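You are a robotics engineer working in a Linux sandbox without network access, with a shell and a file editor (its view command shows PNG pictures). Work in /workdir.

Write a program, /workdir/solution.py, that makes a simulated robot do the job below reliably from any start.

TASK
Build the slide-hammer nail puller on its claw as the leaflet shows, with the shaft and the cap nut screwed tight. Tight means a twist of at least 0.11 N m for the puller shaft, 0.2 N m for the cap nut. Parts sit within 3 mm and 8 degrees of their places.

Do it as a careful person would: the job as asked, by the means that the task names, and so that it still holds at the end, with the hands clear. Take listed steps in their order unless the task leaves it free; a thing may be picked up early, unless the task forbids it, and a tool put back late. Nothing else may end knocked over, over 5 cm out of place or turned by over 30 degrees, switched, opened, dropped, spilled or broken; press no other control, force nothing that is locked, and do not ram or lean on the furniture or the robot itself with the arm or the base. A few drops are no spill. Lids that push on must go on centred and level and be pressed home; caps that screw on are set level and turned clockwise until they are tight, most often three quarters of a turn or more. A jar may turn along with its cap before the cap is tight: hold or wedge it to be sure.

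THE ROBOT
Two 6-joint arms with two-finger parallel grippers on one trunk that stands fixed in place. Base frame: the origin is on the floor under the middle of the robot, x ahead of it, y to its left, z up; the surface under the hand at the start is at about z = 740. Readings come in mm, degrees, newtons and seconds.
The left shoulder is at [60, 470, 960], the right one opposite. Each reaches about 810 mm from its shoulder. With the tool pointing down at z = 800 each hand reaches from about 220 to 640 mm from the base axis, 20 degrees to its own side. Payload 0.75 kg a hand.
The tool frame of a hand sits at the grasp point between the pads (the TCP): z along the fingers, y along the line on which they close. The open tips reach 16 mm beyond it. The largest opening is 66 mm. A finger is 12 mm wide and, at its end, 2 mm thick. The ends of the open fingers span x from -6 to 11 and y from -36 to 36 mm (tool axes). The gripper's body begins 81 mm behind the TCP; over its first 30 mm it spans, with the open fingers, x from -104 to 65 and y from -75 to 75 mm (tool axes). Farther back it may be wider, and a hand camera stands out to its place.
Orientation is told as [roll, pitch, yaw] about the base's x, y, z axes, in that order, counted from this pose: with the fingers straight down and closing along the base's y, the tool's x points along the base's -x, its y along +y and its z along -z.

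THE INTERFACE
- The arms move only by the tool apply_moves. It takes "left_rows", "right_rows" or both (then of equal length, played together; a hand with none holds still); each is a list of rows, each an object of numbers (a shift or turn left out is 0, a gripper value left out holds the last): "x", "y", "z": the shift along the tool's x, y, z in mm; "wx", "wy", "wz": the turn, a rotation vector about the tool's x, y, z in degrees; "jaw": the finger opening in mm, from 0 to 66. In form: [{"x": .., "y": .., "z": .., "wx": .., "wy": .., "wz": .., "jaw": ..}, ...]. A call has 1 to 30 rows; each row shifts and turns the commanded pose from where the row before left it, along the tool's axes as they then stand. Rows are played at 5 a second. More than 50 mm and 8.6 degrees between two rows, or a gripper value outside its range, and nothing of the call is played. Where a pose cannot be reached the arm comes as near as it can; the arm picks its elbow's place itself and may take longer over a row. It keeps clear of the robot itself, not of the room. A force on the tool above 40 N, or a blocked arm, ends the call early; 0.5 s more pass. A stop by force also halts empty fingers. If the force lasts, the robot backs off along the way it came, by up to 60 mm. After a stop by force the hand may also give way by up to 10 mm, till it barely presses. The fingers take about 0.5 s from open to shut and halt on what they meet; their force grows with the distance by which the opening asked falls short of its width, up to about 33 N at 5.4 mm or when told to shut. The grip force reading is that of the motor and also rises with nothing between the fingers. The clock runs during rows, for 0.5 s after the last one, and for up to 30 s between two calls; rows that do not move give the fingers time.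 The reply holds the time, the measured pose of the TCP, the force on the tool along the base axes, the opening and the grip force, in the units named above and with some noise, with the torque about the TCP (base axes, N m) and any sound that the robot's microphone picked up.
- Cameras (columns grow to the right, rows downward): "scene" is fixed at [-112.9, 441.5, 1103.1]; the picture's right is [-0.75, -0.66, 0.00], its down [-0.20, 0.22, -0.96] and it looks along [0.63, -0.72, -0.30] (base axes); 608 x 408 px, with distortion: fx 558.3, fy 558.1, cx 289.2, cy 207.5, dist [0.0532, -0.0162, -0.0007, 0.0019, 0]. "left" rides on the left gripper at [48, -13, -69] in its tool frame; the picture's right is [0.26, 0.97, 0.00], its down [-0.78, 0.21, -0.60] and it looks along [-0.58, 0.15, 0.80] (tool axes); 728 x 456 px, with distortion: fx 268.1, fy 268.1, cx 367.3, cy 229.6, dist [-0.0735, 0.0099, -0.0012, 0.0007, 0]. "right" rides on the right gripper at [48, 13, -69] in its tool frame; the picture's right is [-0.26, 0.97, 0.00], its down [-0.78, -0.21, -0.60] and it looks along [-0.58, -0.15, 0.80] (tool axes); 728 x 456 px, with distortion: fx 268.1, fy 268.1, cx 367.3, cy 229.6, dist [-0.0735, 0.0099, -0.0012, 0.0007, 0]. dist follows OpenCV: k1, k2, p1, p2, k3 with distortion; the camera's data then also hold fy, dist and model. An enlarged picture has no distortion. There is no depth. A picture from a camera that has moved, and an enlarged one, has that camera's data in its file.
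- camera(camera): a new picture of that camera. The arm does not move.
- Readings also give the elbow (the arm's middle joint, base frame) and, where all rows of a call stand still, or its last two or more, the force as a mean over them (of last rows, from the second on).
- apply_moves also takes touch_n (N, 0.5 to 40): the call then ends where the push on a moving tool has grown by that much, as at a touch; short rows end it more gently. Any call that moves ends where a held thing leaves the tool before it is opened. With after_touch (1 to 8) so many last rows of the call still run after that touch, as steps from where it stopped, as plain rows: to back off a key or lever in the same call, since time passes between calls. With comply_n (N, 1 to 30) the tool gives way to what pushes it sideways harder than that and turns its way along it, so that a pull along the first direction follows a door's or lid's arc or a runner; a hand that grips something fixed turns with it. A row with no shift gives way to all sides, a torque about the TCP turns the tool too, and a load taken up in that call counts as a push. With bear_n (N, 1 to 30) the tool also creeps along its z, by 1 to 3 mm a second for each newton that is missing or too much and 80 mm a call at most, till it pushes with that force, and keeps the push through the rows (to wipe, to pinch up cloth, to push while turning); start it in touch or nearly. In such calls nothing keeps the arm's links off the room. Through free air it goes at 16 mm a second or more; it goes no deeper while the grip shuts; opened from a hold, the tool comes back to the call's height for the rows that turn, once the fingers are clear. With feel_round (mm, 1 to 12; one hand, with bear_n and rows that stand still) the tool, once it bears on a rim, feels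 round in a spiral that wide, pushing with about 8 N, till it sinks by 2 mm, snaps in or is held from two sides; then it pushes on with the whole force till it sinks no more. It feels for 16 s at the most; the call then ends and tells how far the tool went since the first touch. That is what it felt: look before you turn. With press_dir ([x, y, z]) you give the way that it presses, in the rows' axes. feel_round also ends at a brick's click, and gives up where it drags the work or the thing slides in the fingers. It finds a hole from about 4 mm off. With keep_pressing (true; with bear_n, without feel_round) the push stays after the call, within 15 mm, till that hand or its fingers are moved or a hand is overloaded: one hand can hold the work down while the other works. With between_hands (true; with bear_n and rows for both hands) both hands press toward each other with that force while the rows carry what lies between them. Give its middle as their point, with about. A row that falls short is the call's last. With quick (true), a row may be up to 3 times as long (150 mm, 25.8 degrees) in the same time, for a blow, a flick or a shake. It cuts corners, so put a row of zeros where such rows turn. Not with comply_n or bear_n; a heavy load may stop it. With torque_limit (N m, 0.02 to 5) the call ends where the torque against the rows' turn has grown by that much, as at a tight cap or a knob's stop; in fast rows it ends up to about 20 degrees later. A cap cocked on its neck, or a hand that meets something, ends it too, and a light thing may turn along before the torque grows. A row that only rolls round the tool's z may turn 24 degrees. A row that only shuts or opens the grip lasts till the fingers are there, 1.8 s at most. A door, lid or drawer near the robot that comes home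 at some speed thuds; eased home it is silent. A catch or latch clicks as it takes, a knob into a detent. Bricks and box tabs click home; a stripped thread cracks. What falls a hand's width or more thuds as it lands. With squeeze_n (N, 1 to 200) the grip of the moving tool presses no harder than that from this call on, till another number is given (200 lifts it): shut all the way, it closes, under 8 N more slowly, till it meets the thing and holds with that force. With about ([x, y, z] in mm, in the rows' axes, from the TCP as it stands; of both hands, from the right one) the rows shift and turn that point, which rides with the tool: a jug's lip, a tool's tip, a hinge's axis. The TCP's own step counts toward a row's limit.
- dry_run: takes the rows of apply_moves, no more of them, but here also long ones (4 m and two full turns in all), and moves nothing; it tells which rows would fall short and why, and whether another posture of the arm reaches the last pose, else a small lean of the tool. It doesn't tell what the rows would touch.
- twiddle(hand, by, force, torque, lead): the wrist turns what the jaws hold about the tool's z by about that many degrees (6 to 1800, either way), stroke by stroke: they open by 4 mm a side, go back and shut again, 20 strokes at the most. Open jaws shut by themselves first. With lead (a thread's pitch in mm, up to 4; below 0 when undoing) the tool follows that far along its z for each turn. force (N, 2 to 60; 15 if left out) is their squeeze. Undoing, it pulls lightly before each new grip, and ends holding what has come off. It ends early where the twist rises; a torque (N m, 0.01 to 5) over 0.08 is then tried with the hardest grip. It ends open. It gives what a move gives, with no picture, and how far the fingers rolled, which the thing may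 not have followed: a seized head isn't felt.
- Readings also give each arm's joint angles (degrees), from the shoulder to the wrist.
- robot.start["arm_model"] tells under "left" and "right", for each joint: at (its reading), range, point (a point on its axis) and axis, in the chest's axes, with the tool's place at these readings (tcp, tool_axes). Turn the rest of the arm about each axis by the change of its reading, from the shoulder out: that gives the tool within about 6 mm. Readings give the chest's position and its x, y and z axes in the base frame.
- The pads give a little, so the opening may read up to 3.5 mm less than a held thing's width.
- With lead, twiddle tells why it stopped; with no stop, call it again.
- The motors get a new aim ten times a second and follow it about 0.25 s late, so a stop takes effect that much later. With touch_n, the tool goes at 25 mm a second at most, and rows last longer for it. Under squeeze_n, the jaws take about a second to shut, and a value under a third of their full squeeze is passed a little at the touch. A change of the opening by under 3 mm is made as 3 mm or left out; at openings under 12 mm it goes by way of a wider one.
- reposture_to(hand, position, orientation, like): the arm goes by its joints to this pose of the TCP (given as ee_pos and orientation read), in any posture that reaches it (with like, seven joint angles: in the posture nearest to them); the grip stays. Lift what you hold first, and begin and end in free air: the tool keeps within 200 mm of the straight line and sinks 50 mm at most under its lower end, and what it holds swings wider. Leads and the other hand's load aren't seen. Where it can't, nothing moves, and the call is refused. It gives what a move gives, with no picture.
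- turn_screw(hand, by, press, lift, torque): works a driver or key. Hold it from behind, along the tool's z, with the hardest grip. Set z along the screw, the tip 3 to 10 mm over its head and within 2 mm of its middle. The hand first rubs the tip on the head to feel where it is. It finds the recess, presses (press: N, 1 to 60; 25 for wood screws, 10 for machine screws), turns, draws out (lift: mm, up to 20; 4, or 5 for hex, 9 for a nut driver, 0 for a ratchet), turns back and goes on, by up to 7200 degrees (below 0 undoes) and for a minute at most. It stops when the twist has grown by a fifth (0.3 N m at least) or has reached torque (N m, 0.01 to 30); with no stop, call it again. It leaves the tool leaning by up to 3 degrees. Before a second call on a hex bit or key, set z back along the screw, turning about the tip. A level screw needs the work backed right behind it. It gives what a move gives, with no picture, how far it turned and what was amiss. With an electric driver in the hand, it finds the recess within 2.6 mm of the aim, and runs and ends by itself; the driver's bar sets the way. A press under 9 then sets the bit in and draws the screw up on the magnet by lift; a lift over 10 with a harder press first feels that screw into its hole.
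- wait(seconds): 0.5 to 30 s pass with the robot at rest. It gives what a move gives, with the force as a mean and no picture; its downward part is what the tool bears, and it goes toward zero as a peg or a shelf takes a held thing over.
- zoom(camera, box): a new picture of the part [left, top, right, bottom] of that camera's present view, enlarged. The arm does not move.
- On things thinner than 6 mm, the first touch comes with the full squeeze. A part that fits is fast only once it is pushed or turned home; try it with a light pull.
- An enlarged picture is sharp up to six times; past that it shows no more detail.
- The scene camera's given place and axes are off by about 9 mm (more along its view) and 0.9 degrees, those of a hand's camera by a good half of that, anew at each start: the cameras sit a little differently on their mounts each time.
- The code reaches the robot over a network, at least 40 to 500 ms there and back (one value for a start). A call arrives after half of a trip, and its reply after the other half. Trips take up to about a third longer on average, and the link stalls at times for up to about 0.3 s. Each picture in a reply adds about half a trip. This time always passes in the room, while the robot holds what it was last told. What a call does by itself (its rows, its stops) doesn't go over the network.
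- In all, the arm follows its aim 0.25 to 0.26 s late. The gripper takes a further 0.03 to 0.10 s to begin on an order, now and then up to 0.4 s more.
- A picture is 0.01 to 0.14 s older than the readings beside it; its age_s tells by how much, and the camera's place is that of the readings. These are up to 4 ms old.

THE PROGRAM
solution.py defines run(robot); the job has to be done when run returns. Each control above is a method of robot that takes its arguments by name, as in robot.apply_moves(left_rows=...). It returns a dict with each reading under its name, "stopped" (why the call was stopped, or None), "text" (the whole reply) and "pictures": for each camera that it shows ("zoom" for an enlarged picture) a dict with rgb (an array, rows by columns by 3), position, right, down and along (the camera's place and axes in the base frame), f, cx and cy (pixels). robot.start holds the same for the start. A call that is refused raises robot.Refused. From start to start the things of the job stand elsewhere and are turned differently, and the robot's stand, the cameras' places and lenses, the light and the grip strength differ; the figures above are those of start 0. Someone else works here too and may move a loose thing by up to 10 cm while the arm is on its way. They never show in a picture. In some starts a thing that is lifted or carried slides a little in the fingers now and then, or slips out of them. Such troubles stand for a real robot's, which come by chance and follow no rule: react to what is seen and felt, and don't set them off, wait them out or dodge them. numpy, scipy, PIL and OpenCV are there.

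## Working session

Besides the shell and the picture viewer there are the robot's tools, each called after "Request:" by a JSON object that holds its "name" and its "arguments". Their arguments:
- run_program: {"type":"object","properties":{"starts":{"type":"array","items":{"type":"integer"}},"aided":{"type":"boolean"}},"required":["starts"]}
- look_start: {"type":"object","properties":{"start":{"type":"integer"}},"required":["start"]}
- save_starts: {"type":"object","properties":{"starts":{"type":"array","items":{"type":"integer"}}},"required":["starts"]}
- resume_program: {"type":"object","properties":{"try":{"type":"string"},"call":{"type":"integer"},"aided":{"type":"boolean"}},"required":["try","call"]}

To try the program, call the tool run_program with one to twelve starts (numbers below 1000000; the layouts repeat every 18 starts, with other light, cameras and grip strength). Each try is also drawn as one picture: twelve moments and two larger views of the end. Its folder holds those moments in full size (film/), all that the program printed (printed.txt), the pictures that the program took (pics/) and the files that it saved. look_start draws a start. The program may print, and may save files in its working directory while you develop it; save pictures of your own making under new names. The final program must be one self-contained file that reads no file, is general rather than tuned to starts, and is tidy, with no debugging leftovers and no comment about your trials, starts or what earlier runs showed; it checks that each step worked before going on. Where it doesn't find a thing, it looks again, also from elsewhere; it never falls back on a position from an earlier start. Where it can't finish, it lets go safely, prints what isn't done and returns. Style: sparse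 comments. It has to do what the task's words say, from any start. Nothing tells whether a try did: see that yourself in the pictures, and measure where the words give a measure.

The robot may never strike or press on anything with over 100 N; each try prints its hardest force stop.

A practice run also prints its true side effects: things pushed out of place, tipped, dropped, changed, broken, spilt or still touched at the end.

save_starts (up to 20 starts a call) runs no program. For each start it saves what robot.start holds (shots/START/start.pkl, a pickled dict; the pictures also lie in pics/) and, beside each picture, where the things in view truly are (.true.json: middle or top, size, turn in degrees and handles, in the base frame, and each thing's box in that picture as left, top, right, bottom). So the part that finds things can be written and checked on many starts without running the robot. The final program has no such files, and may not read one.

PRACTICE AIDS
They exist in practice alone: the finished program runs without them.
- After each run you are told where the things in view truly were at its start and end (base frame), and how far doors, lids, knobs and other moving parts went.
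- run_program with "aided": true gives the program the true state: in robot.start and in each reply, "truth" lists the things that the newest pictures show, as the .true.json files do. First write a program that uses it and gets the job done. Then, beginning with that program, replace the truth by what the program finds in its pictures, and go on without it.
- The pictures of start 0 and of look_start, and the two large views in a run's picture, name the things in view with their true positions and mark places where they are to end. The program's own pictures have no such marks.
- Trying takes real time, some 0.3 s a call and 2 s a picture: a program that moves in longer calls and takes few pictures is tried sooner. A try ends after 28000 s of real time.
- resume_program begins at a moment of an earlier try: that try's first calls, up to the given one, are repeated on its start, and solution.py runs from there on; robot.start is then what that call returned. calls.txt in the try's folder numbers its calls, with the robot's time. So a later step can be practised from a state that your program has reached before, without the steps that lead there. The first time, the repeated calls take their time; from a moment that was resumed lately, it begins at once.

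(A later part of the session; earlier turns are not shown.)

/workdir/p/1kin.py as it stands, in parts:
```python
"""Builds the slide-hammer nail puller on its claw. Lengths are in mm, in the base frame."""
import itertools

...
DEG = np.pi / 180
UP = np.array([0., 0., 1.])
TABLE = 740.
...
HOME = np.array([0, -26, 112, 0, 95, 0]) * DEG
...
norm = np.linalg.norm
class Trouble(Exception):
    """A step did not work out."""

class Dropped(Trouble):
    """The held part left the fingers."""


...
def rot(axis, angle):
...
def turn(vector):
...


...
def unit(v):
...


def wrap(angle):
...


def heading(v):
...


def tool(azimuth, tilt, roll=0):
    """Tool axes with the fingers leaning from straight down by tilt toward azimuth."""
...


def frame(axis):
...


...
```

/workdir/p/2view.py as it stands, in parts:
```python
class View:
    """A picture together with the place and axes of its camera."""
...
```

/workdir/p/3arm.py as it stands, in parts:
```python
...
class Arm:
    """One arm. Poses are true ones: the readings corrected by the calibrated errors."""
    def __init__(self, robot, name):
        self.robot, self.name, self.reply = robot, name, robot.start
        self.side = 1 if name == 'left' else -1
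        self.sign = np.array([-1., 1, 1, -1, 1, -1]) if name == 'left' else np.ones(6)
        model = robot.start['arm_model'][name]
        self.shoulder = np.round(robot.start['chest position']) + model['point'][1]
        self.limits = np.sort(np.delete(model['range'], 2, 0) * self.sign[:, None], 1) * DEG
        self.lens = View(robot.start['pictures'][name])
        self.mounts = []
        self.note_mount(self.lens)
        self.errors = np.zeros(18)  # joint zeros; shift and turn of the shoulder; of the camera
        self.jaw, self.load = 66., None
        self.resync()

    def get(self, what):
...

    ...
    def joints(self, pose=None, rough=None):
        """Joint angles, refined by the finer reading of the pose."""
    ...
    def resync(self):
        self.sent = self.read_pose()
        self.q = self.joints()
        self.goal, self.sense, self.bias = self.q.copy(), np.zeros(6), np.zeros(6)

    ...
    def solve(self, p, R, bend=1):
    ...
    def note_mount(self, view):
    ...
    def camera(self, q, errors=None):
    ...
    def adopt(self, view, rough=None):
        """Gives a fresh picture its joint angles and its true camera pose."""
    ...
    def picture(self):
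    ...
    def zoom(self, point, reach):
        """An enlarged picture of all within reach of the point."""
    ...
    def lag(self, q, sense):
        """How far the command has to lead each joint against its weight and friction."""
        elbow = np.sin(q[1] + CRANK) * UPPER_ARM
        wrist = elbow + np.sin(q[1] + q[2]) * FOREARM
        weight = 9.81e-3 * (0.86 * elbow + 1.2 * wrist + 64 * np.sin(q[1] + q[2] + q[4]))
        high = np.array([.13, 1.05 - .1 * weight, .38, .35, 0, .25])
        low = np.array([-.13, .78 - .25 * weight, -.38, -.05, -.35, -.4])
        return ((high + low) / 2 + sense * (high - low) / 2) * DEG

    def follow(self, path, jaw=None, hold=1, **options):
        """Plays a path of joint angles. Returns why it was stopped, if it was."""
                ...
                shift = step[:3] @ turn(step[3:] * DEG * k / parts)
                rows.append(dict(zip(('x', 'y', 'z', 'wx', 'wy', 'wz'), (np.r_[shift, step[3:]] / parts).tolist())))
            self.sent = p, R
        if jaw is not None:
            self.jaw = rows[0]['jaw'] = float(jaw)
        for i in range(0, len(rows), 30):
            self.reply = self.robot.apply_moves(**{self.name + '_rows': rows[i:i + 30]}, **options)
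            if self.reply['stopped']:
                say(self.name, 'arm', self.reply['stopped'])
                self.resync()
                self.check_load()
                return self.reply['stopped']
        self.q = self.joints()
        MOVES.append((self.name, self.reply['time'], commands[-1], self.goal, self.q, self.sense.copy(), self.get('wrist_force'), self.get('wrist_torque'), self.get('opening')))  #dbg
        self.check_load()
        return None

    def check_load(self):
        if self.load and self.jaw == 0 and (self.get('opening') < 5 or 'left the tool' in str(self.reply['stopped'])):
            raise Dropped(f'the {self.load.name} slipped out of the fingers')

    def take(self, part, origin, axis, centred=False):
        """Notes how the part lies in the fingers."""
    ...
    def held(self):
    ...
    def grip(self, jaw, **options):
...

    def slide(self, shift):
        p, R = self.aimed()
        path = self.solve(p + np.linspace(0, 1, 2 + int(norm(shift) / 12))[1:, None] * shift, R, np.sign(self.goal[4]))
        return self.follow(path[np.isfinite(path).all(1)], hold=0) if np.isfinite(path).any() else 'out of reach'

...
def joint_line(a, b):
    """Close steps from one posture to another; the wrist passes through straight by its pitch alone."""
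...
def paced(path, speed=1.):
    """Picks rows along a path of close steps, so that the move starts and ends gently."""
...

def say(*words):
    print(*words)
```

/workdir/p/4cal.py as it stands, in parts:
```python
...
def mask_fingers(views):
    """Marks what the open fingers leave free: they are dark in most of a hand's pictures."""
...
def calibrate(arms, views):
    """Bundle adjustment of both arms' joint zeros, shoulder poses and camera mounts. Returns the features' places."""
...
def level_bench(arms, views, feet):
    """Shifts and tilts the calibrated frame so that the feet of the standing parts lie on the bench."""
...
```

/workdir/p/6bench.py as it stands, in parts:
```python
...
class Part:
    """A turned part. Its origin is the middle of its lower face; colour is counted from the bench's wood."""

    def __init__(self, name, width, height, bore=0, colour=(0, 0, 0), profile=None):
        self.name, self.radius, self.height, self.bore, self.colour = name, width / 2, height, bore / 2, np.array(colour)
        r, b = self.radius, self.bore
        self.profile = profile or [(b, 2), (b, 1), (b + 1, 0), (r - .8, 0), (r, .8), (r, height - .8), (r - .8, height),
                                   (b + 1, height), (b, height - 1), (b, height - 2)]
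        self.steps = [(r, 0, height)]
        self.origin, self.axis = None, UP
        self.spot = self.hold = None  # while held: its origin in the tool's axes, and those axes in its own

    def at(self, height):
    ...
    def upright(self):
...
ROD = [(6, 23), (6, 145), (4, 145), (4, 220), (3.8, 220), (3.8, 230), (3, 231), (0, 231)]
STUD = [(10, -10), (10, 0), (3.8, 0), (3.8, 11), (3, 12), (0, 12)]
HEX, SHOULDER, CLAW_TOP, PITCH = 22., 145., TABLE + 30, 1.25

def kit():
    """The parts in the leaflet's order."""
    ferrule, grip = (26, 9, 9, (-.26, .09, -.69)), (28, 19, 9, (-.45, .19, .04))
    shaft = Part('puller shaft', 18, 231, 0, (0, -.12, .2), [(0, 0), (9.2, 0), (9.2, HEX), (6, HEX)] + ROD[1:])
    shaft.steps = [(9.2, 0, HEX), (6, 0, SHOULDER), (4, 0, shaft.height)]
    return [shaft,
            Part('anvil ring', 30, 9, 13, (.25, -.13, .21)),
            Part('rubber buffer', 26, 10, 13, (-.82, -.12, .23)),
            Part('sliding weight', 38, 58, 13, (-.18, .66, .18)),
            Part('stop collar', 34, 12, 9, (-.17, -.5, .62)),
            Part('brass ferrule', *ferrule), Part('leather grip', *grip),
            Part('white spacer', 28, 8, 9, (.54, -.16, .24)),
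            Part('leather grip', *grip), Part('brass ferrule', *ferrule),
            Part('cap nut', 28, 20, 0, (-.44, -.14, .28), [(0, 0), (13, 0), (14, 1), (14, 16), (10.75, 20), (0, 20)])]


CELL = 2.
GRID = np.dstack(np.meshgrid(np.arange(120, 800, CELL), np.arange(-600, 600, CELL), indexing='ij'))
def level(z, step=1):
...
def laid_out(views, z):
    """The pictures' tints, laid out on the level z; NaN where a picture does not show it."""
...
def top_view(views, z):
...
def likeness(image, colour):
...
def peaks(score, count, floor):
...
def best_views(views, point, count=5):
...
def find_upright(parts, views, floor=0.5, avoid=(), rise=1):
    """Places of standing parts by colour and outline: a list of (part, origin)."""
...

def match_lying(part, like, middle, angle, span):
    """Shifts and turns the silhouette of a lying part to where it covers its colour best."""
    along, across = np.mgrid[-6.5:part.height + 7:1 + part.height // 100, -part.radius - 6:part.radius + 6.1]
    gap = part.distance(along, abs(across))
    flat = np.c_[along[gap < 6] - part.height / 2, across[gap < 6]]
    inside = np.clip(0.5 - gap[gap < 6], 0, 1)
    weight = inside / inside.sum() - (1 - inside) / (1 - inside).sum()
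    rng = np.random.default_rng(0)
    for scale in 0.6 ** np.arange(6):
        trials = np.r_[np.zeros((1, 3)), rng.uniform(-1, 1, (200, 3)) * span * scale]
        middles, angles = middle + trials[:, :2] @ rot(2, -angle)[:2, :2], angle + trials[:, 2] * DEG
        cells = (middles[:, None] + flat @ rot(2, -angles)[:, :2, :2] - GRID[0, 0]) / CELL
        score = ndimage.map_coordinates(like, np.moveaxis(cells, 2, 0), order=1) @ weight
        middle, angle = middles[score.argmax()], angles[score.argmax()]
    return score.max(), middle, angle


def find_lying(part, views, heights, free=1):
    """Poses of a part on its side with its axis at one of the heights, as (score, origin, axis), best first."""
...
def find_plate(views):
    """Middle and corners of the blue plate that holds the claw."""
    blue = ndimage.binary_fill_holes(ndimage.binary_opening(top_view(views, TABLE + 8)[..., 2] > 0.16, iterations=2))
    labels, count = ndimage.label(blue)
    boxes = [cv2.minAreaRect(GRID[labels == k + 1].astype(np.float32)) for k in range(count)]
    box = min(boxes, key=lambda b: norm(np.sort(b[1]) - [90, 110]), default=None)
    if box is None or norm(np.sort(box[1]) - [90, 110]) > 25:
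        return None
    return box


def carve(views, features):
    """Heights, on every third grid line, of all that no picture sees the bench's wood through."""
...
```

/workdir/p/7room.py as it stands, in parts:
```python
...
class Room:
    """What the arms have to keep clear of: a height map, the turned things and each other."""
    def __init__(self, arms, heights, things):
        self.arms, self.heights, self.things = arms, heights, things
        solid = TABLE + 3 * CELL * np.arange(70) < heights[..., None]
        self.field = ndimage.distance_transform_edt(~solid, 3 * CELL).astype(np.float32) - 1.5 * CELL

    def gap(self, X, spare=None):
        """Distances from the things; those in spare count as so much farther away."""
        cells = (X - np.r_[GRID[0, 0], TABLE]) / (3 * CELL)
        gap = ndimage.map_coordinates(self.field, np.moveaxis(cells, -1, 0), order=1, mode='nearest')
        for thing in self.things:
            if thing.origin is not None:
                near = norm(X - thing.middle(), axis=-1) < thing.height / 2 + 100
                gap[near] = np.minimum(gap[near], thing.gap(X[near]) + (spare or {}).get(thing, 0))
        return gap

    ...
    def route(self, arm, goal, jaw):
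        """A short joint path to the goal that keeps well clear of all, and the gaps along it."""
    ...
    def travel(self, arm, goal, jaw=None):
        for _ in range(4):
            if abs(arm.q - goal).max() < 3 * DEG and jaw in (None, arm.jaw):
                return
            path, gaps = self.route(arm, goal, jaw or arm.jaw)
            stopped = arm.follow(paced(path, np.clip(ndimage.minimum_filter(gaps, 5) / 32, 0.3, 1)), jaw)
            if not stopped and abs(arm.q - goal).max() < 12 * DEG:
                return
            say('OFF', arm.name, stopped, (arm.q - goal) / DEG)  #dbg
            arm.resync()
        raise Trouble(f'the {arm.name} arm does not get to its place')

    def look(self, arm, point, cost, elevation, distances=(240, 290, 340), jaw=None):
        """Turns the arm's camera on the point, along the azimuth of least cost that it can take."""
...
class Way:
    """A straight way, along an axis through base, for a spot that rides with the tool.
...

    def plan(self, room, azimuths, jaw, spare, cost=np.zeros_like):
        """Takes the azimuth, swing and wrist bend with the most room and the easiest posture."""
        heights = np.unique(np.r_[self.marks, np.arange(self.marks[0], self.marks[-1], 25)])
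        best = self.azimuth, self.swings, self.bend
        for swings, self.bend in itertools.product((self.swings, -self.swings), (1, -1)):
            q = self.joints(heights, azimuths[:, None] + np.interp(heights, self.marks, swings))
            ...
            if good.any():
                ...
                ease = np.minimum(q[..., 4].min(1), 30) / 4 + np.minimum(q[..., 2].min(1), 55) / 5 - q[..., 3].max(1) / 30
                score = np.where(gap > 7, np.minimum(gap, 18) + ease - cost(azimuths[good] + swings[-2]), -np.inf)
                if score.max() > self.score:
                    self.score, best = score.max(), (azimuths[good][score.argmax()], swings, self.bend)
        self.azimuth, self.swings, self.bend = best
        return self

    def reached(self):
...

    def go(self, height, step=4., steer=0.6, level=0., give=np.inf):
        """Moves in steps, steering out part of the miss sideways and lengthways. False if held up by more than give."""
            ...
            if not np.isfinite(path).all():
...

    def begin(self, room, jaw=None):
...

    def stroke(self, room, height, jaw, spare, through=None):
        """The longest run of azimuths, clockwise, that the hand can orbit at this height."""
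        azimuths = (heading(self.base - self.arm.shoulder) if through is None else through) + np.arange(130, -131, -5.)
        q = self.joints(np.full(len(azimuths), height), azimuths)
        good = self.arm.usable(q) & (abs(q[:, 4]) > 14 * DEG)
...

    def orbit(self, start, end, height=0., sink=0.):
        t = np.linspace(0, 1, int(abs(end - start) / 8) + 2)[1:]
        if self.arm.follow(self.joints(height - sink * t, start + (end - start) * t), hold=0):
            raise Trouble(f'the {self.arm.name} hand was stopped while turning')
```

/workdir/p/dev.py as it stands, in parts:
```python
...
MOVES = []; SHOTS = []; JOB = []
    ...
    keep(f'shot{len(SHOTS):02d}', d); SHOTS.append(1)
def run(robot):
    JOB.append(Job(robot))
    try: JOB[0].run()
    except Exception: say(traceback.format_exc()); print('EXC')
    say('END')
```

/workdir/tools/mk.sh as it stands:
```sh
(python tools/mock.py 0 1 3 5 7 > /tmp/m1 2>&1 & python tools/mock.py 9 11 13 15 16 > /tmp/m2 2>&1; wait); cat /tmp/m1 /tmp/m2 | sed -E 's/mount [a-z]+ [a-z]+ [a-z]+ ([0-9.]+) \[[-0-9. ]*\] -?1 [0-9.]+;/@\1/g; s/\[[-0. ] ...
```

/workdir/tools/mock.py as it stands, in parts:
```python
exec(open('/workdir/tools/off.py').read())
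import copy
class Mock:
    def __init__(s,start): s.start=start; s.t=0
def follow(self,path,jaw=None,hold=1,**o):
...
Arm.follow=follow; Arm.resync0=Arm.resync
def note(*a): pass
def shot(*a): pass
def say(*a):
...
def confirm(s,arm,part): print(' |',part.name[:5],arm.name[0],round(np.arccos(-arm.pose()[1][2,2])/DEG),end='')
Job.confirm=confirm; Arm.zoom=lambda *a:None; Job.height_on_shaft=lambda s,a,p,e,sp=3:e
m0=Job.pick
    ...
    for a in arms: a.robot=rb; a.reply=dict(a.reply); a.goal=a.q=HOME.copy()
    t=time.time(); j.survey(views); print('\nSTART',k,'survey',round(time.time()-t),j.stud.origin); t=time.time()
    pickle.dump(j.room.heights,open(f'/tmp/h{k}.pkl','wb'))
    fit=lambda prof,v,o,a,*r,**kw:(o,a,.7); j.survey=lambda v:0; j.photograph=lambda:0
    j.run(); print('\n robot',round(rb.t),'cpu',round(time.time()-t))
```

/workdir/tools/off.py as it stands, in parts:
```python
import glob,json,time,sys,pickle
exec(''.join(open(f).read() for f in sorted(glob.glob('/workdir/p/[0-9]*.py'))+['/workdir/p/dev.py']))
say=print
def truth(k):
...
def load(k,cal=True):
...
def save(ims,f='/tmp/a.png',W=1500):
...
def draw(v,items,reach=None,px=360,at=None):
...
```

```bash
cd /workdir; cat > tools/sh.py <<'E'
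exec(open('/workdir/tools/off.py').read())
P=kit()
def shots(run,tag=None):
    for f in sorted(glob.glob(f'/workdir/runs/{run}/shot*.pkl')):
        d=pickle.load(open(f,'rb'))
        if tag and d['tag']!=tag: continue
        d['f']=f[14:-4]; vs=[]
        for w in d['views']:
            v=View.__new__(View); v.__dict__.update(w); v.rgb=cv2.imdecode(w['png'],1); v.free=cv2.imdecode(w['free'],0); v.size=np.array(v.rgb.shape[1::-1]); v.fields={}; vs.append(v)
        d['views']=vs
        a=Arm.__new__(Arm); a.pose=lambda d=d:d['pose']; a.get=lambda w,d=d:d['opening']; d['hides']=a.hides; d['P']=P[d['part']]
        ref=d['fit'][0]+d['fit'][1]*d['P'].height/2
        T=[t for t in d['truth'] or [] if t['name']==d['P'].name]
        d['T']=min(T,key=lambda t:norm(t['centre']-ref)) if T else None
        yield d
E
cat > /tmp/t1.py <<'E'
exec(open('/workdir/tools/sh.py').read())
ims=[]
for d in shots('016_start[03]','align'):
    p=d['P']; o,a,s=d['fit']; T=d['T']
    print(d['f'][4:],p.name[:7],'tilt true',T and T.get('tilt'),'guess',round(np.arccos(d['guess'][1][2])/DEG,1),'fit',round(np.arccos(a[2])/DEG,1),'mid err',T and (o+a*p.height/2-T['centre']))
    if p.name in('cap nut','rubber buffer') and 'start0' in d['f']:
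        for v in d['views']: ims.append(draw(v,[(p.profile,o,a)],30,370,o+a*5))
save(ims)
E
python /tmp/t1.py; grep -il 'crack\|thud\|heard\|sound' runs/016*/calls.txt; sed -n 300,302p runs/016_start0/calls.txt | cut -c1-300; grep -v ' way ' runs/017_start15/log.txt | cut -c1-250 | tail -20
```

```text
start0/shot05 puller  tilt true 2 guess 0.9 fit 1.5 mid err [ 3.2 -4.6  0.5]
start0/shot06 puller  tilt true 1 guess 1.1 fit 1.4 mid err [ 3.3 -3.5  0.1]
start0/shot12 anvil r tilt true 1 guess 0.1 fit 0.7 mid err [ 3.1 -3.5  0.1]
start0/shot13 anvil r tilt true 0 guess 0.4 fit 0.7 mid err [ 2.9 -3.1  0.3]
start0/shot16 rubber  tilt true 1 guess 0.7 fit 0.4 mid err [ 4.  -3.7  0.6]
start0/shot17 rubber  tilt true 1 guess 0.9 fit 9.1 mid err [ 3.  -4.1 -1.5]
start0/shot18 rubber  tilt true 8 guess 0.2 fit 7.1 mid err [ 3.4 -4.3  0.2]
start0/shot21 sliding tilt true 2 guess 1.7 fit 1.5 mid err [ 2.8 -2.9 -0. ]
start0/shot24 stop co tilt true 1 guess 1.1 fit 1.2 mid err [ 2.  -2.9  0.2]
start0/shot25 stop co tilt true 1 guess 1.1 fit 0.9 mid err [ 2.9 -2.7  0.6]
start0/shot28 brass f tilt true 1 guess 1.1 fit 0.6 mid err [ 3.1 -3.   0.5]
start0/shot31 leather tilt true 1 guess 0.9 fit 0.8 mid err [ 3.3 -2.6 -0.1]
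start0/shot34 white s tilt true 1 guess 1.0 fit 1.0 mid err [ 2.9 -2.7 -0.1]
start0/shot37 leather tilt true 1 guess 1.0 fit 2.3 mid err [ 2.8 -2.1 -0.3]
start0/shot40 brass f tilt true 1 guess 1.3 fit 0.5 mid err [ 3.3 -2.4  0.2]
start0/shot43 cap nut tilt true 2 guess 1.4 fit 5.5 mid err [ 3.1 -2.8 -1.7]
start3/shot01 puller  tilt true 1 guess 0.9 fit 1.4 mid err [ 1.7  3.4 -0.4]
start3/shot02 puller  tilt true 1 guess 1.0 fit 1.0 mid err [2.9 4.  1.1]
start3/shot03 puller  tilt true 2 guess 1.0 fit 1.9 mid err [3.3 3.1 1. ]
start3/shot04 puller  tilt true 2 guess 1.0 fit 1.0 mid err [3.3 4.9 2.1]
start3/shot06 anvil r tilt true 0 guess 0.7 fit 0.7 mid err [3.8 3.5 1.1]
start3/shot09 rubber  tilt true 0 guess 0.2 fit 7.6 mid err [ 2.8  1.8 -1.2]
start3/shot10 rubber  tilt true 7 guess 0.6 fit 7.1 mid err [ 2.7  1.1 -1.3]
start3/shot11 rubber  tilt true 14 guess 0.9 fit 9.5 mid err [1.8 3.6 0.4]
start3/shot12 rubber  tilt true 5 guess 0.9 fit 6.3 mid err [2.  3.7 1.2]
start3/shot15 sliding tilt true 1 guess 1.3 fit 1.2 mid err [2.4 2.8 0.7]
start3/shot18 stop co tilt true 1 guess 1.1 fit 0.6 mid err [1.9 3.2 0.7]
start3/shot21 brass f tilt true 1 guess 0.8 fit 1.0 mid err [1.8 2.8 1.4]
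start3/shot24 leather tilt true 1 guess 0.7 fit 1.5 mid err [2.  3.5 0.4]
start3/shot27 white s tilt true 1 guess 0.9 fit 2.6 mid err [2.5 3.7 0.6]
start3/shot30 leather tilt true 1 guess 0.8 fit 0.8 mid err [2.2 3.3 0.3]
start3/shot33 brass f tilt true 1 guess 0.7 fit 0.7 mid err [2.3 3.7 1.2]
start3/shot36 cap nut tilt true 1 guess 1.2 fit 4.5 mid err [ 2.6  3.6 -0.3]
300 562.5 s apply_moves
301 563.6 s apply_moves
302 566.6 s apply_moves
w 614.1 [629.0, 87.6, 822.0] [2.9, -2.1, -8.1] [25.3, 60.5, 0.0, 48.5, 47.4, 44.6, -71.9] None
w 617.8 [629.6, 87.6, 823.7] [6.7, -2.5, -8.0] [25.2, 60.4, 0.0, 48.5, 47.4, 44.6, -71.8] None
([0, 0, 50], 8) 620.1 [628.5, 88.7, 866.8] [1.6, -0.6, -8.0] [25.2, 56.5, 0.0, 47.4, 43.6, 48.4, -66.3] None
w 621.7 [629.1, 88.4, 869.4] [4.2, -1.8, -7.5] [25.2, 56.3, 0.0, 47.4, 43.6, 48.4, -66.3] None
([0, 0, 50], 4) 623.2 [628.0, 88.9, 917.4] [0.3, 0.0, -7.0] [25.2, 53.2, 0.0, 44.1, 40.0, 53.4, -60.6] None
w 624.8 [628.3, 89.3, 918.5] [2.0, -1.3, -7.3] [25.2, 53.1, 0.0, 44.0, 39.9, 53.4, -60.6] None
([0, 0, 50], 2) 626.2 [626.2, 90.6, 970.9] [-0.2, 0.2, -7.1] [25.2, 51.1, 0.0, 37.8, 36.6, 59.8, -54.5] None
w 627.8 [626.6, 90.4, 973.0] [-1.5, 0.3, -6.8] [25.1, 51.1, 0.0, 37.5, 36.6, 59.9, -54.5] None
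([0, 0, 50], 8) 630.1 [626.6, 91.4, 1043.5] [-5.1, 2.8, -4.5] [25.1, 55.7, 0.0, 15.5, 32.7, 72.7, -44.9] None
([0, 0, -100], 5) 631.8 [628.2, 91.8, 930.9] [8.9, -3.8, -3.6] [25.0, 51.2, 0.0, 45.6, 40.1, 52.7, -61.1] None
([0, 0, -50], 5) 633.4 [629.7, 90.8, 900.9] [1.6, -1.0, -2.6] [25.0, 52.3, 0.0, 49.9, 44.2, 47.5, -67.3] None
([0, 0, 100], 3) 634.7 [629.5, 90.5, 968.1] [0.2, -0.6, -7.0] [25.0, 52.1, 0.0, 36.5, 36.5, 60.0, -54.4] None
w 636.3 [629.5, 90.7, 969.7] [0.2, 0.3, -7.9] [25.0, 52.1, 0.0, 36.3, 36.4, 60.2, -54.3] None
```

View /tmp/a.png

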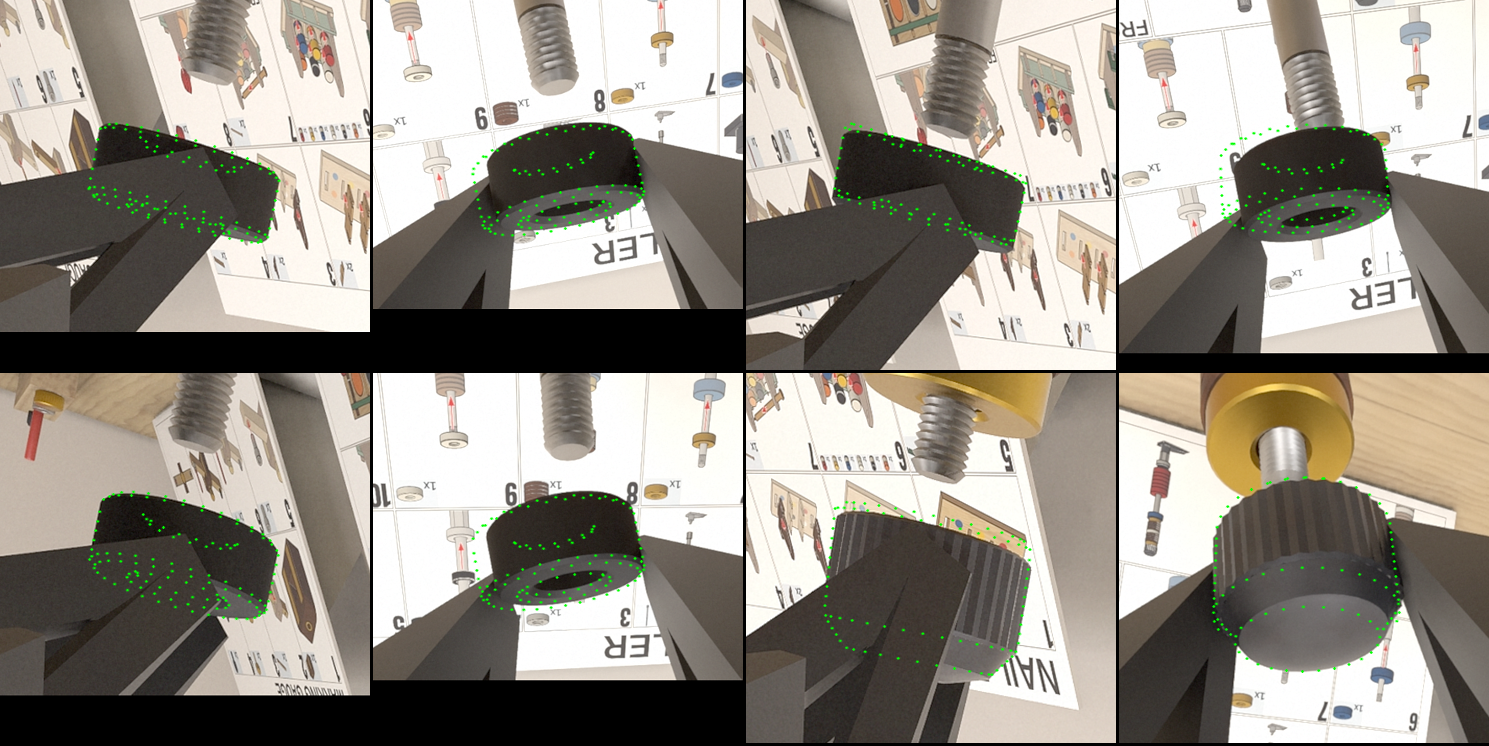

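```bash
cd /workdir; cat > /tmp/t2.py <<'E'
exec(open('/workdir/tools/sh.py').read())
for d in shots('016_start[03]','align'):
    p=d['P']; T=d['T']; out=''
    for sh,l in (((4,4,4),2),((4,4,11),2),((6,6,11),12)):
        o,a,s=fit(p.profile,d['views'],*d['guess'],sh,(l,l),d['hides'])
        out+=f" | {s:.2f} t{np.arccos(a[2])/DEG:.0f} {o+a*p.height/2-T['centre']}"
    print(d['f'][9:],p.name[:5],T.get('tilt'),out)
E
cat > /tmp/t3.py <<'E'
exec(open('/workdir/tools/sh.py').read())
for d in shots('016_start[03]','seated'):
    p=d['P']; o,a,s=d['fit']; k=d['part']; out=''
    for q,oo in ((p,o),(P[min(k+1,10)],o+a*p.height)):
        s1=fit(q.profile,d['views'],oo,a,(2.5,2.5,3),hidden=d['hides'])[2]
        r=6 if k<3 or (k==3 and q is p) else 4
        s2=fit([(r,0),(r,q.height)],d['views'],oo,a,(1.5,1.5,0),hidden=d['hides'])[2]
        out+=f' | part {s1:.2f} rod {s2:.2f}'
    print(d['f'][9:],p.name[:5],out)
E
(python /tmp/t2.py > /tmp/o2 & python /tmp/t3.py > /tmp/o3; wait); cat /tmp/o2 /tmp/o3 | sed 's/  */ /g; s/\[ /[/g'
```

```text
0/shot05 pulle 2 | 0.59 t1 [3. -4.6 0.5] | 0.59 t1 [3. -4.6 0.5] | 0.59 t1 [3.1 -4.9 0.5]
0/shot06 pulle 1 | 0.63 t2 [3.4 -3.1 -0. ] | 0.63 t2 [3.3 -3.3 0. ] | 0.62 t1 [3.4 -3.8 -0. ]
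0/shot12 anvil 1 | 0.60 t1 [3.1 -3.5 0.1] | 0.60 t1 [3.1 -3.5 0.2] | 0.60 t1 [3.1 -3.4 0.1]
0/shot13 anvil 0 | 0.61 t1 [2.9 -3.1 0.3] | 0.61 t1 [2.9 -3.1 0.3] | 0.61 t1 [2.8 -3.1 0.3]
0/shot16 rubbe 1 | 0.73 t1 [3.9 -3.7 0.5] | 0.73 t0 [4. -3.7 0.6] | 0.70 t2 [4. -3.7 0.4]
0/shot17 rubbe 1 | 0.67 t1 [3. -4.1 -0.4] | 0.67 t1 [3. -4.1 -0.4] | 0.66 t9 [3. -4.1 -1.6]
0/shot18 rubbe 8 | 0.56 t1 [3.3 -4.5 -0.7] | 0.60 t1 [3.3 -4.4 -0.5] | 0.58 t7 [3.4 -5. -2.2]
0/shot21 slidi 2 | 0.64 t1 [2.8 -2.9 -0. ] | 0.64 t1 [2.7 -2.9 0. ] | 0.64 t1 [2.8 -2.9 -0. ]
0/shot24 stop 1 | 0.49 t3 [1.4 -3.2 0.9] | 0.58 t2 [2.3 -2.8 0. ] | 0.59 t2 [2.8 -2.6 -0.2]
0/shot25 stop 1 | 0.62 t1 [2.9 -2.8 0.6] | 0.62 t1 [2.9 -2.8 0.6] | 0.61 t1 [3. -2.7 0.5]
0/shot28 brass 1 | 0.63 t1 [3.1 -2.9 0.5] | 0.64 t0 [3.1 -3. 0.6] | 0.63 t1 [3.1 -2.9 0.5]
0/shot31 leath 1 | 0.64 t1 [3.3 -2.7 -0. ] | 0.63 t1 [3.3 -2.6 -0.1] | 0.64 t1 [3.3 -2.6 -0.1]
0/shot34 white 1 | 0.56 t0 [2.8 -2.7 -0. ] | 0.57 t0 [2.8 -2.7 -0. ] | 0.58 t1 [2.9 -2.7 -0.1]
0/shot37 leath 1 | 0.64 t0 [2.6 -2.1 0.1] | 0.64 t0 [2.5 -2.1 0.1] | 0.62 t1 [2.8 -2. -0.4]
0/shot40 brass 1 | 0.63 t0 [3.4 -2.4 0.2] | 0.63 t1 [3.3 -2.4 0.2] | 0.62 t1 [3.5 -2.4 0.1]
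0/shot43 cap n 2 | 0.56 t3 [3.2 -2.7 -1.4] | 0.56 t2 [3.1 -2.7 -2. ] | 0.58 t10 [3.2 -2.6 -1.6]
3/shot01 pulle 1 | 0.54 t1 [1.5 3.3 -0.2] | 0.54 t1 [1.7 3.4 -0.4] | 0.54 t1 [1.6 3.3 -0.4]
3/shot02 pulle 1 | 0.49 t1 [2.7 4.4 1.2] | 0.49 t1 [3. 4. 1.1] | 0.49 t1 [3.3 3.6 1.2]
3/shot03 pulle 2 | 0.51 t2 [3.3 3.1 1. ] | 0.51 t2 [3.3 3.2 1. ] | 0.51 t2 [3.3 3.3 1.1]
3/shot04 pulle 2 | 0.50 t1 [3.2 4.8 2.1] | 0.50 t1 [3.2 4.7 2.1] | 0.50 t1 [3.2 5. 2.1]
3/shot06 anvil 0 | 0.52 t1 [2.7 3. 1.2] | 0.51 t1 [2.4 3. 1.4] | 0.54 t1 [2.3 3. 1.4]
3/shot09 rubbe 0 | 0.69 t1 [2.7 2.1 0.1] | 0.67 t0 [2.7 2.1 0.1] | 0.68 t8 [2.7 1.8 -1.2]
3/shot10 rubbe 7 | 0.53 t3 [2.7 1.1 -0.9] | 0.53 t3 [2.8 0.8 -0.8] | 0.58 t7 [2.8 0.8 -1.3]
3/shot11 rubbe 14 | 0.40 t2 [1.6 3.9 -0.6] | 0.40 t1 [1.7 3.3 -1.2] | 0.67 t14 [1.8 3.6 0.7]
3/shot12 rubbe 5 | 0.53 t3 [2. 3.9 0.9] | 0.53 t3 [2. 3.9 0.9] | 0.56 t6 [1.9 3.8 1.2]
3/shot15 slidi 1 | 0.57 t1 [2.4 2.8 0.7] | 0.56 t1 [2.4 2.8 0.7] | 0.56 t1 [2.4 2.7 0.7]
3/shot18 stop 1 | 0.66 t1 [1.9 3.2 0.7] | 0.66 t1 [1.9 3.2 0.7] | 0.66 t1 [1.9 3.2 0.7]
3/shot21 brass 1 | 0.67 t1 [1.8 2.8 1.4] | 0.67 t1 [1.8 2.8 1.4] | 0.67 t1 [1.8 2.8 1.4]
3/shot24 leath 1 | 0.66 t1 [2. 3.4 0.4] | 0.66 t1 [2. 3.4 0.4] | 0.66 t1 [2. 3.4 0.4]
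3/shot27 white 1 | 0.54 t2 [2.5 3.7 0.6] | 0.54 t2 [2.5 3.7 0.6] | 0.54 t3 [2.5 3.7 0.6]
3/shot30 leath 1 | 0.69 t1 [2.2 3.3 0.3] | 0.69 t1 [2.2 3.4 0.3] | 0.69 t1 [2.2 3.4 0.3]
3/shot33 brass 1 | 0.65 t1 [2.3 3.7 1.2] | 0.65 t1 [2.3 3.7 1.2] | 0.65 t1 [2.3 3.7 1.2]
3/shot36 cap n 1 | 0.54 t3 [2.5 3.5 -0.2] | 0.56 t2 [2.4 3.6 0.1] | 0.56 t5 [2.6 3.7 -0.4]
0/shot14 anvil | part 0.52 rod 0.11 | part 0.24 rod 0.84
0/shot19 rubbe | part 0.55 rod 0.06 | part 0.33 rod 0.85
0/shot22 slidi | part 0.65 rod 0.04 | part 0.36 rod 0.61
0/shot26 stop | part 0.62 rod 0.10 | part 0.21 rod 0.75
0/shot29 brass | part 0.61 rod 0.29 | part 0.20 rod 0.80
0/shot32 leath | part 0.68 rod 0.07 | part 0.23 rod 0.57
0/shot35 white | part 0.44 rod 0.16 | part 0.21 rod 0.84
0/shot38 leath | part 0.73 rod 0.04 | part 0.37 rod 0.73
0/shot41 brass | part 0.65 rod 0.40 | part 0.28 rod 0.46
0/shot44 cap n | part 0.53 rod 0.33 | part 0.30 rod 0.21
3/shot07 anvil | part 0.55 rod 0.13 | part 0.19 rod 0.82
3/shot13 rubbe | part 0.54 rod 0.06 | part 0.28 rod 0.65
3/shot16 slidi | part 0.75 rod 0.07 | part 0.45 rod 0.69
3/shot19 stop | part 0.65 rod 0.11 | part 0.18 rod 0.78
3/shot22 brass | part 0.65 rod 0.30 | part 0.24 rod 0.80
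3/shot25 leath | part 0.68 rod 0.09 | part 0.28 rod 0.70
3/shot28 white | part 0.48 rod 0.17 | part 0.22 rod 0.73
3/shot31 leath | part 0.71 rod 0.07 | part 0.35 rod 0.55
3/shot34 brass | part 0.67 rod 0.40 | part 0.31 rod 0.44
3/shot37 cap n | part 0.58 rod 0.30 | part 0.10 rod 0.09
```

```bash
cd /workdir; for s in 0 3 15; do grep -A7 -B2 'picked sliding' runs/016_start$s/log.txt | cut -c1-150; done; python - <<'E'
import pickle
d=pickle.load(open('/workdir/shots/0/start.pkl','rb')); print(d.keys()); print(d['text'][:300])
E
grep -h -i -o 'sound[^.]*\.\|hear[^.]*\.' -r runs/*/log.txt runs/*/printed.txt | sort | uniq -c | head
```

```text
655   way 3.5 [-0.7 -0.4 -1.1] [-3.3 -2.4 -0.5] [ 4.7  0.  -3. ] 57.7
656   way 0.0 [-0.2 -0.3 -0. ] [-2.9 -2.2 -0. ] [ 4.2 -0.7 -2.8] 57.7
658 picked sliding weight right F [ 4.  -0.7  0.1] T [-0.02, -0.11, 0.09] o 37.4  [('sliding w', [591.0, -274.0, 769.0], -4.0, 0, [740.0, 798.0])]
660   way 65.3 [ -7.6   3.  -10.2] [-2.7 -2.1 -0. ] [ 3.9  0.4 -7.6] 37.4
660 mount sliding weight right 0.0 [ 0.  0. 11. 11. 26.] 1 30.8
665   way 248.0 [-1.1 -2.3 -7.5] [0. 0. 0.] [-0.3 -1.5 -2.9] 37.1
666   way 244.5 [-1.1 -0.7 -4.8] [1. 2. 6.] [-2.8 -4.9 -5.8] 37.1
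667   way 241.0 [ 0.3 -0.5 -2.4] [1.7 2.4 8.4] [-2.2 -4.7 -5. ] 37.1
669 align 21 sliding weight share 0.64 moved [-0.2  0.4 -0.1] lean [-0.1 -0.2  0. ] post 0.49 [-0.2  2.3 -0.2]
670   way 237.5 [0.5 0.8 0.1] [1.6 2.8 9.5] [-1.7 -4.1 -5.3] 37.1
548   way 3.5 [ 0.5 -0.9 -1. ] [-4.5  3.1  3.4] [ 1.3 -0.2  1.6] 57.7
549   way 0.0 [-0.5 -0.1 -0.9] [-4.8  3.6  3.8] [1.3 0.5 1.7] 57.7
550 picked sliding weight right F [-0.1  0.8  3.6] T [-0.03, -0.04, -0.08] o 36.4  [('sliding w', [551.0, -125.0, 769.0], 16.0, 0, [740.0, 798.0])]
552   way 65.3 [ -7.9   0.9 -14.5] [-4.5  3.6  3.8] [ 0.4  1.  -7.6] 36.4
552 mount sliding weight right 8.0 [ 0.  0. 11. 11. 26.] 1 29.8
557   way 248.0 [  2.2  -4.7 -14.8] [0. 0. 0.] [ 0.2 -0.3 -2.8] 36.4
558   way 244.5 [-1.3 -0.9 -6.7] [-2.   4.3 11.8] [-2.4 -4.4 -5.6] 36.4
560   way 241.0 [-0.2  0.2 -0.7] [-1.2  4.8 15.2] [-2.4 -3.6 -4.5] 36.4
565 align 15 sliding weight share 0.57 moved [-0.7  0.   0. ] lean [-0.1 -0.1  0. ] post 0.56 [-0.2  0.5 -0.1]
566   way 237.5 [-0.3 -0.9 -0.3] [-1.1  4.7 15.6] [-3.  -4.3 -5.9] 36.4
607   way 0.0 [ 1.5 -0.6  3.4] [ 0.4 -0.1 -0.1] [ 1.9 -1.3 -0.3] 58.0
608   way -3.4 [ 0.2 -0.2  1.6] [-0.5  0.2 -0.1] [-0.5  0.9  2.1] 58.0
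610 picked sliding weight left F [-2.9  1.8  3.7] T [0.0, -0.02, 0.01] o 36.8  [('sliding w', [642.0, 89.0, 769.0], -9.0, 0, [740.0, 798.0])]
612   way 65.3 [ -8.1   0.3 -18.4] [-0.6  0.3 -0.1] [ 3.  -2.1 -8.3] 36.8
612 mount sliding weight left 288.0 [ 0.  0. 11. 11. 26.] 1 29.9
614 left arm stopped in row 5 (left hand): the force on the tool passed its limit at 40 N (the readings are from after the stop); the commanded pose i
614 OFF left stopped in row 5 (left hand): the force on the tool passed its limit at 40 N (the readings are from after the stop); the commanded pose i
615 left arm stopped in row 5 (left hand): the force on the tool passed its limit at 40 N (the readings are from after the stop); the commanded pose i
615 OFF left stopped in row 5 (left hand): the force on the tool passed its limit at 40 N (the readings are from after the stop); the commanded pose i
617 left arm stopped in row 6 (left hand): the arm was blocked; the commanded pose is now the measured one
dict_keys(['stopped', 'text', 'time', 'left_ee_pos', 'left_orientation', 'left_wrist_force', 'left_wrist_torque', 'left_opening', 'left_grasp_force', 'left_joint angles', 'left_elbow', 'right_ee_pos', 'right_orientation', 'right_wrist_force', 'right_wrist_torque', 'right_opening', 'right_grasp_force', 'right_joint angles', 'right_elbow', 'chest position', 'chest axes', 'pictures', 'arm_model'])
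time: 0.0
left_ee_pos: [351.7, 9.2, 954.9]
left_orientation: [1.2, 0.9, -0.3]
left_wrist_force: [0.0, 0.2, -0.5]
left_wrist_torque: [-0.01, -0.01, -0.03]
left_opening: 66.1
left_grasp_force: 0.1
left_joint angles: [57.6, 44.0, 0.0, 42.1, 0.1, 95.3, 57.3]
left_elbow: [194.7, 257.8, 1134.0]
right_ee_p
```

```bash
cd /workdir; cp -r p p_v1; python - <<'E'
import re
def sub(f, pairs):
    s=open(f).read()
    for a,b in pairs:
        assert s.count(a)==1,(f,a,s.count(a))
        s=s.replace(a,b)
    open(f,'w').write(s)
sub('p/1kin.py',[('''class Dropped(Trouble):
    """The held part left the fingers."""
''','''class GiveUp(Exception):
    """The job cannot be finished."""
''')])
sub('p/3arm.py',[
("self.jaw, self.load = 66., None\n","self.jaw, self.load, self.bias = 66., None, np.zeros(6)\n"),
("self.goal, self.sense, self.bias = self.q.copy(), np.zeros(6), np.zeros(6)","self.goal, self.sense = self.q.copy(), np.zeros(6)"),
("say(self.name, 'arm', self.reply['stopped'])\n","say(self.name, 'arm', self.reply['stopped'][:110], self.pose()[0])  #dbg\n"),
("        MOVES.append((self.name, self.reply['time'], commands[-1], self.goal, self.q, self.sense.copy(), self.get('wrist_force'), self.get('wrist_torque'), self.get('opening')))  #dbg\n","        hook(self)  #dbg\n"),
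("""            raise Dropped(f'the {self.load.name} slipped out of the fingers')
""","""            raise Trouble(f'the {self.unload().name} slipped out of the fingers')

    def unload(self):
        part, self.load, self.bias = self.load, None, np.zeros(6)
        if part:
            part.near = self.pose()[0]
        return part

    def release(self, jaw):
        self.unload()
        self.grip(jaw, squeeze_n=200)
"""),
("def slide(self, shift):","def slide(self, shift, **options):"),
("return self.follow(path[np.isfinite(path).all(1)], hold=0) if np.isfinite(path).any() else 'out of reach'",
 "if np.isfinite(path).any():\n            self.follow(path[np.isfinite(path).all(1)], hold=0, **options)"),
("""

def say(*words):
    print(*words)
""",""),
])
sub('p/6bench.py',[
("def __init__(self, name, width, height, bore=0, colour=(0, 0, 0), profile=None):","def __init__(self, name, width, height, bore=0, colour=(0, 0, 0), profile=None, squeeze=200, heavy=False):"),
("        self.origin, self.axis = None, UP\n","        self.squeeze, self.heavy = squeeze, heavy\n        self.origin, self.axis, self.near, self.misses = None, UP, None, []\n"),
("(-.82, -.12, .23))","(-.82, -.12, .23), squeeze=9)"),("(-.18, .66, .18))","(-.18, .66, .18), heavy=True)"),
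("def match_lying(",'''def blobs(part, views, free):
    """Places on the free bench that show a patch of the part's colour."""
    like = likeness(top_view(views, TABLE + part.radius), part.colour)
    patch, around = (cv2.GaussianBlur(like, (0, 0), k * part.radius / CELL) for k in (0.45, 1.5))
    return [np.r_[GRID[at], TABLE] for at in peaks((patch - around) * free, 5, 0.07)]


def find_resting(part, views, place):
    """Tries all ways in which a part can rest near the place: upright, on its side or its head, flat or propped up."""
    sides = rot(2, np.arange(0, 180 if part.bore else 360, 30) * DEG)[..., 0]
    options = []
    for axis, propped in itertools.product([UP, *sides] + [-UP] * (not part.bore), (0, 1)):
        rise, lean = 1 + 6 * propped, 20 * propped
        middle = place + (5 * propped + (part.height / 2 if axis[2] else part.radius)) * UP
        spans = ((9, 9, rise), (lean, lean)) if axis[2] else ((9, rise, 9), (lean, 17))
        origin, axis, share = fit(part.profile, views, middle - axis * part.height / 2, axis, *spans)
        options.append((share - 0.05 * propped, origin, axis))
    say('resting', [round(float(o[0]), 2) for o in options])  #dbg
    return max(options, key=lambda option: option[0])


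def match_lying('''),
])
sub('p/7room.py',[
('''        self.arms, self.heights, self.things = arms, heights, things
        solid = TABLE + 3 * CELL * np.arange(70) < heights[..., None]
        self.field = ndimage.distance_transform_edt(~solid, 3 * CELL).astype(np.float32) - 1.5 * CELL
''','''        self.arms, self.heights, self.things, self.field = arms, heights, things, None

    def cut(self, cells, height):
        self.heights[cells] = np.minimum(self.heights[cells], height)
        self.field = None

    def lower_than(self, height, size):
        """Where on the bench's grid nothing is as high as this."""
        return cv2.resize(1. * (ndimage.maximum_filter(self.heights, size) < TABLE + height), GRID.shape[1::-1])
'''),
('''        cells = (X - np.r_[GRID''','''        if self.field is None:
            solid = TABLE + 3 * CELL * np.arange(70) < self.heights[..., None]
            self.field = ndimage.distance_transform_edt(~solid, 3 * CELL).astype(np.float32) - 1.5 * CELL
        cells = (X - np.r_[GRID'''),
('''        for _ in range(4):
            if abs(arm.q - goal).max() < 3 * DEG and jaw in (None, arm.jaw):
                return
            path, gaps = self.route(arm, goal, jaw or arm.jaw)
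            stopped = arm.follow(paced(path, np.clip(ndimage.minimum_filter(gaps, 5) / 32, 0.3, 1)), jaw)
            if not stopped and abs(arm.q - goal).max() < 12 * DEG:
                return
            say('OFF', arm.name, stopped, (arm.q - goal) / DEG)  #dbg
            arm.resync()
''','''        for top_speed in np.array([1, 0.5, 0.3, 0.2]) * (0.25 if arm.load and arm.load.heavy else 1):
            if abs(arm.q - goal).max() < 3 * DEG and jaw in (None, arm.jaw):
                return
            path, gaps = self.route(arm, goal, jaw or arm.jaw)
            speed = np.minimum(np.maximum(ndimage.minimum_filter(gaps, 5) / 32, 0.3), top_speed)
            if not arm.follow(paced(path, speed), jaw) and abs(arm.q - goal).max() < 12 * DEG:
                return
            say('OFF', arm.name, (arm.q - goal) / DEG, goal / DEG)  #dbg
            arm.goal = arm.q
'''),
("def plan(self, room, azimuths, jaw, spare, cost=np.zeros_like):","def plan(self, room, azimuths, jaw, spare, cost, margin=7):"),
("np.where(gap > 7, np.minimum","np.where(gap > margin, np.minimum"),
("        self.azimuth, self.swings, self.bend = best\n","        (self.azimuth, self.swings, self.bend), self.jaw = best, jaw\n"),
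('''    def go(self, height''','''    def bearing(self):
        return self.azimuth + np.interp(self.height, self.marks, self.swings)

    def twist(self):
        """The torque about the axis that holds back a clockwise turn."""
        lever = (self.arm.pose()[0] - self.base) / 1000
        return (self.arm.get('wrist_torque') + np.cross(lever, self.arm.get('wrist_force'))) @ self.axis

    def go(self, height'''),
('''    def stroke(self''','''    def sidle(self, room, azimuth, jaw):
        """Brings the open fingers to the way's present height from the side."""
        self.offset = 12 * UP - 55 * rot(2, azimuth * DEG)[:, 0]
        room.travel(self.arm, self.joints(self.height, azimuth), jaw)
        self.arm.slide(-self.offset)
        self.offset = np.zeros(3)

    def stroke(self'''),
("def stroke(self, room, height, jaw, spare, through=None):","def stroke(self, room, jaw, spare, through=None):"),
("can orbit at this height.","can orbit at its present height."),
("np.full(len(azimuths), height), azimuths)","np.full(len(azimuths), self.height), azimuths)"),
('''    def orbit(self, start, end, height=0., sink=0.):
        t = np.linspace(0, 1, int(abs(end - start) / 8) + 2)[1:]
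        if self.arm.follow(self.joints(height - sink * t, start + (end - start) * t), hold=0):
''','''    def orbit(self, start, end, sink=0.):
        t = np.linspace(0, 1, int(abs(end - start) / 8) + 2)[1:]
        path, self.height = self.joints(self.height - sink * t, start + (end - start) * t), self.height - sink
        if not np.isfinite(path).all() or self.arm.follow(path, hold=0):
'''),
])
E
cat > p/8job.py <<'E'


# ---------------------------------------------------------------- the job

SURVEY = [(260, 350, 1010, 60, 50, 60), (500, 310, 1000, 50, 40, -60), (500, 340, 1020, 100, 50, 60),
          (510, 140, 990, 30, 20, 0), (410, 30, 990, -30, 40, -60), (280, 60, 980, 30, -10, 0),
          (400, 80, 990, 10, 10, 0), (290, 20, 990, 10, 50, 60), (420, 300, 990, 0, 5, 0),
          (270, 300, 990, 0, -10, 0), (270, 310, 1030, 20, 40, -60)]
PAD = np.array([3.7, 0, 7])
AROUND = np.arange(0., 360, 8)


def across(azimuth, shunned, weight=50):
    """A cost that is low across the azimuth, and high along the shunned one."""
    return lambda az: weight * (np.cos((az - azimuth) * DEG) ** 2 + 4 * (np.cos((az - shunned) * DEG) > 0.55))


def ends(part, origin, axis):
    """A pose, and for a ring on its side the same pose counted from its other end."""
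    return [(origin, axis)] + [(origin + part.height * axis, -axis)] * bool(part.bore and abs(axis[2]) < 0.7)


class Job:
    def __init__(self, robot):
        self.robot, self.arms = robot, [Arm(robot, 'left'), Arm(robot, 'right')]
        self.parts, self.built = kit(), []
        self.shaft, self.cap = self.parts[0], self.parts[-1]
        self.stud, self.rest = Part('stud', 20, 12, profile=STUD), Part('rest', 30, 112)
        self.stud.steps = [(10, -20, 0), (4, 0, 12)]
        self.room = self.last_pick = None

    def nearest(self, point):
        return min(self.arms, key=lambda arm: norm(arm.shoulder - point))

    def post(self, part):
        return self.stud if part is self.shaft else self.shaft

    def seat(self, part):
        """Where the part belongs, counted along its post."""
        if part is self.shaft:
            return 0.
        wide = part.bore > 5
        below = self.parts[1:self.parts.index(part)]
        return (HEX if wide else SHOULDER) + sum(p.height for p in below if (p.bore > 5) == wide)

    def height(self, part):
        """How high the part is on its post; infinite if it is not on it."""
        post = self.post(part)
        on = part.origin is not None and part.upright() and norm(np.cross(part.origin - post.origin, post.axis)) < 8
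        return (part.origin - post.origin) @ post.axis if on else np.inf

    def seated(self, part):
        return self.height(part) < self.seat(part) + 2.5

    # ------------------------------------------------------------ finding things

    def photograph(self, shift):
        for arm in self.arms:
            arm.follow(paced(joint_line(arm.goal, HOME)), 66)
        views = []
        for arm in self.arms:
            own = []
            for x, y, z, azimuth, tilt, roll in SURVEY:
                q = arm.solve(np.array([x, y * arm.side, z]) + shift, tool(-azimuth * arm.side, tilt, -roll * arm.side))
                if not arm.follow(paced(joint_line(arm.goal, q)), hold=2):
                    own.append(View(self.robot.camera(camera=arm.name)['pictures'][arm.name]))
                    own[-1].q = arm.q
                    arm.note_mount(own[-1])
            arm.follow(paced(joint_line(arm.goal, HOME)))
            arm.free = mask_fingers(own)
            for view in own:
                view.free = arm.free
                views.append(arm.adopt(view, view.q))
        return views

    def map_bench(self, views):
        features = calibrate(self.arms, views)
        found = find_upright(self.parts[1:], views, rise=4)
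        if len(found) < 5:
            raise Trouble('too few of the parts are seen')
        level_bench(self.arms, views, np.array([origin for _, origin in found]))
        box = find_plate(views)
        guess = np.r_[box[0], CLAW_TOP]
        self.stud.origin, _, share = fit(STUD, best_views(views, guess), guess, shift=(9, 9, 1))
        if share < 0.35:
            raise Trouble('the stud of the claw is not seen')
        self.room = Room(self.arms, carve(views, features), self.parts + [self.stud, self.rest])
        corner = abs((GRID[::3, ::3] - box[0]) @ rot(2, box[2] * DEG)[:2, :2])
        self.room.cut(np.all(corner < np.array(box[1]) / 2 + 10, -1), TABLE + 18)
        for part, origin in find_upright(self.parts[1:], views, rise=0):
            part.origin = origin
        self.find_shaft(views, 0.3)

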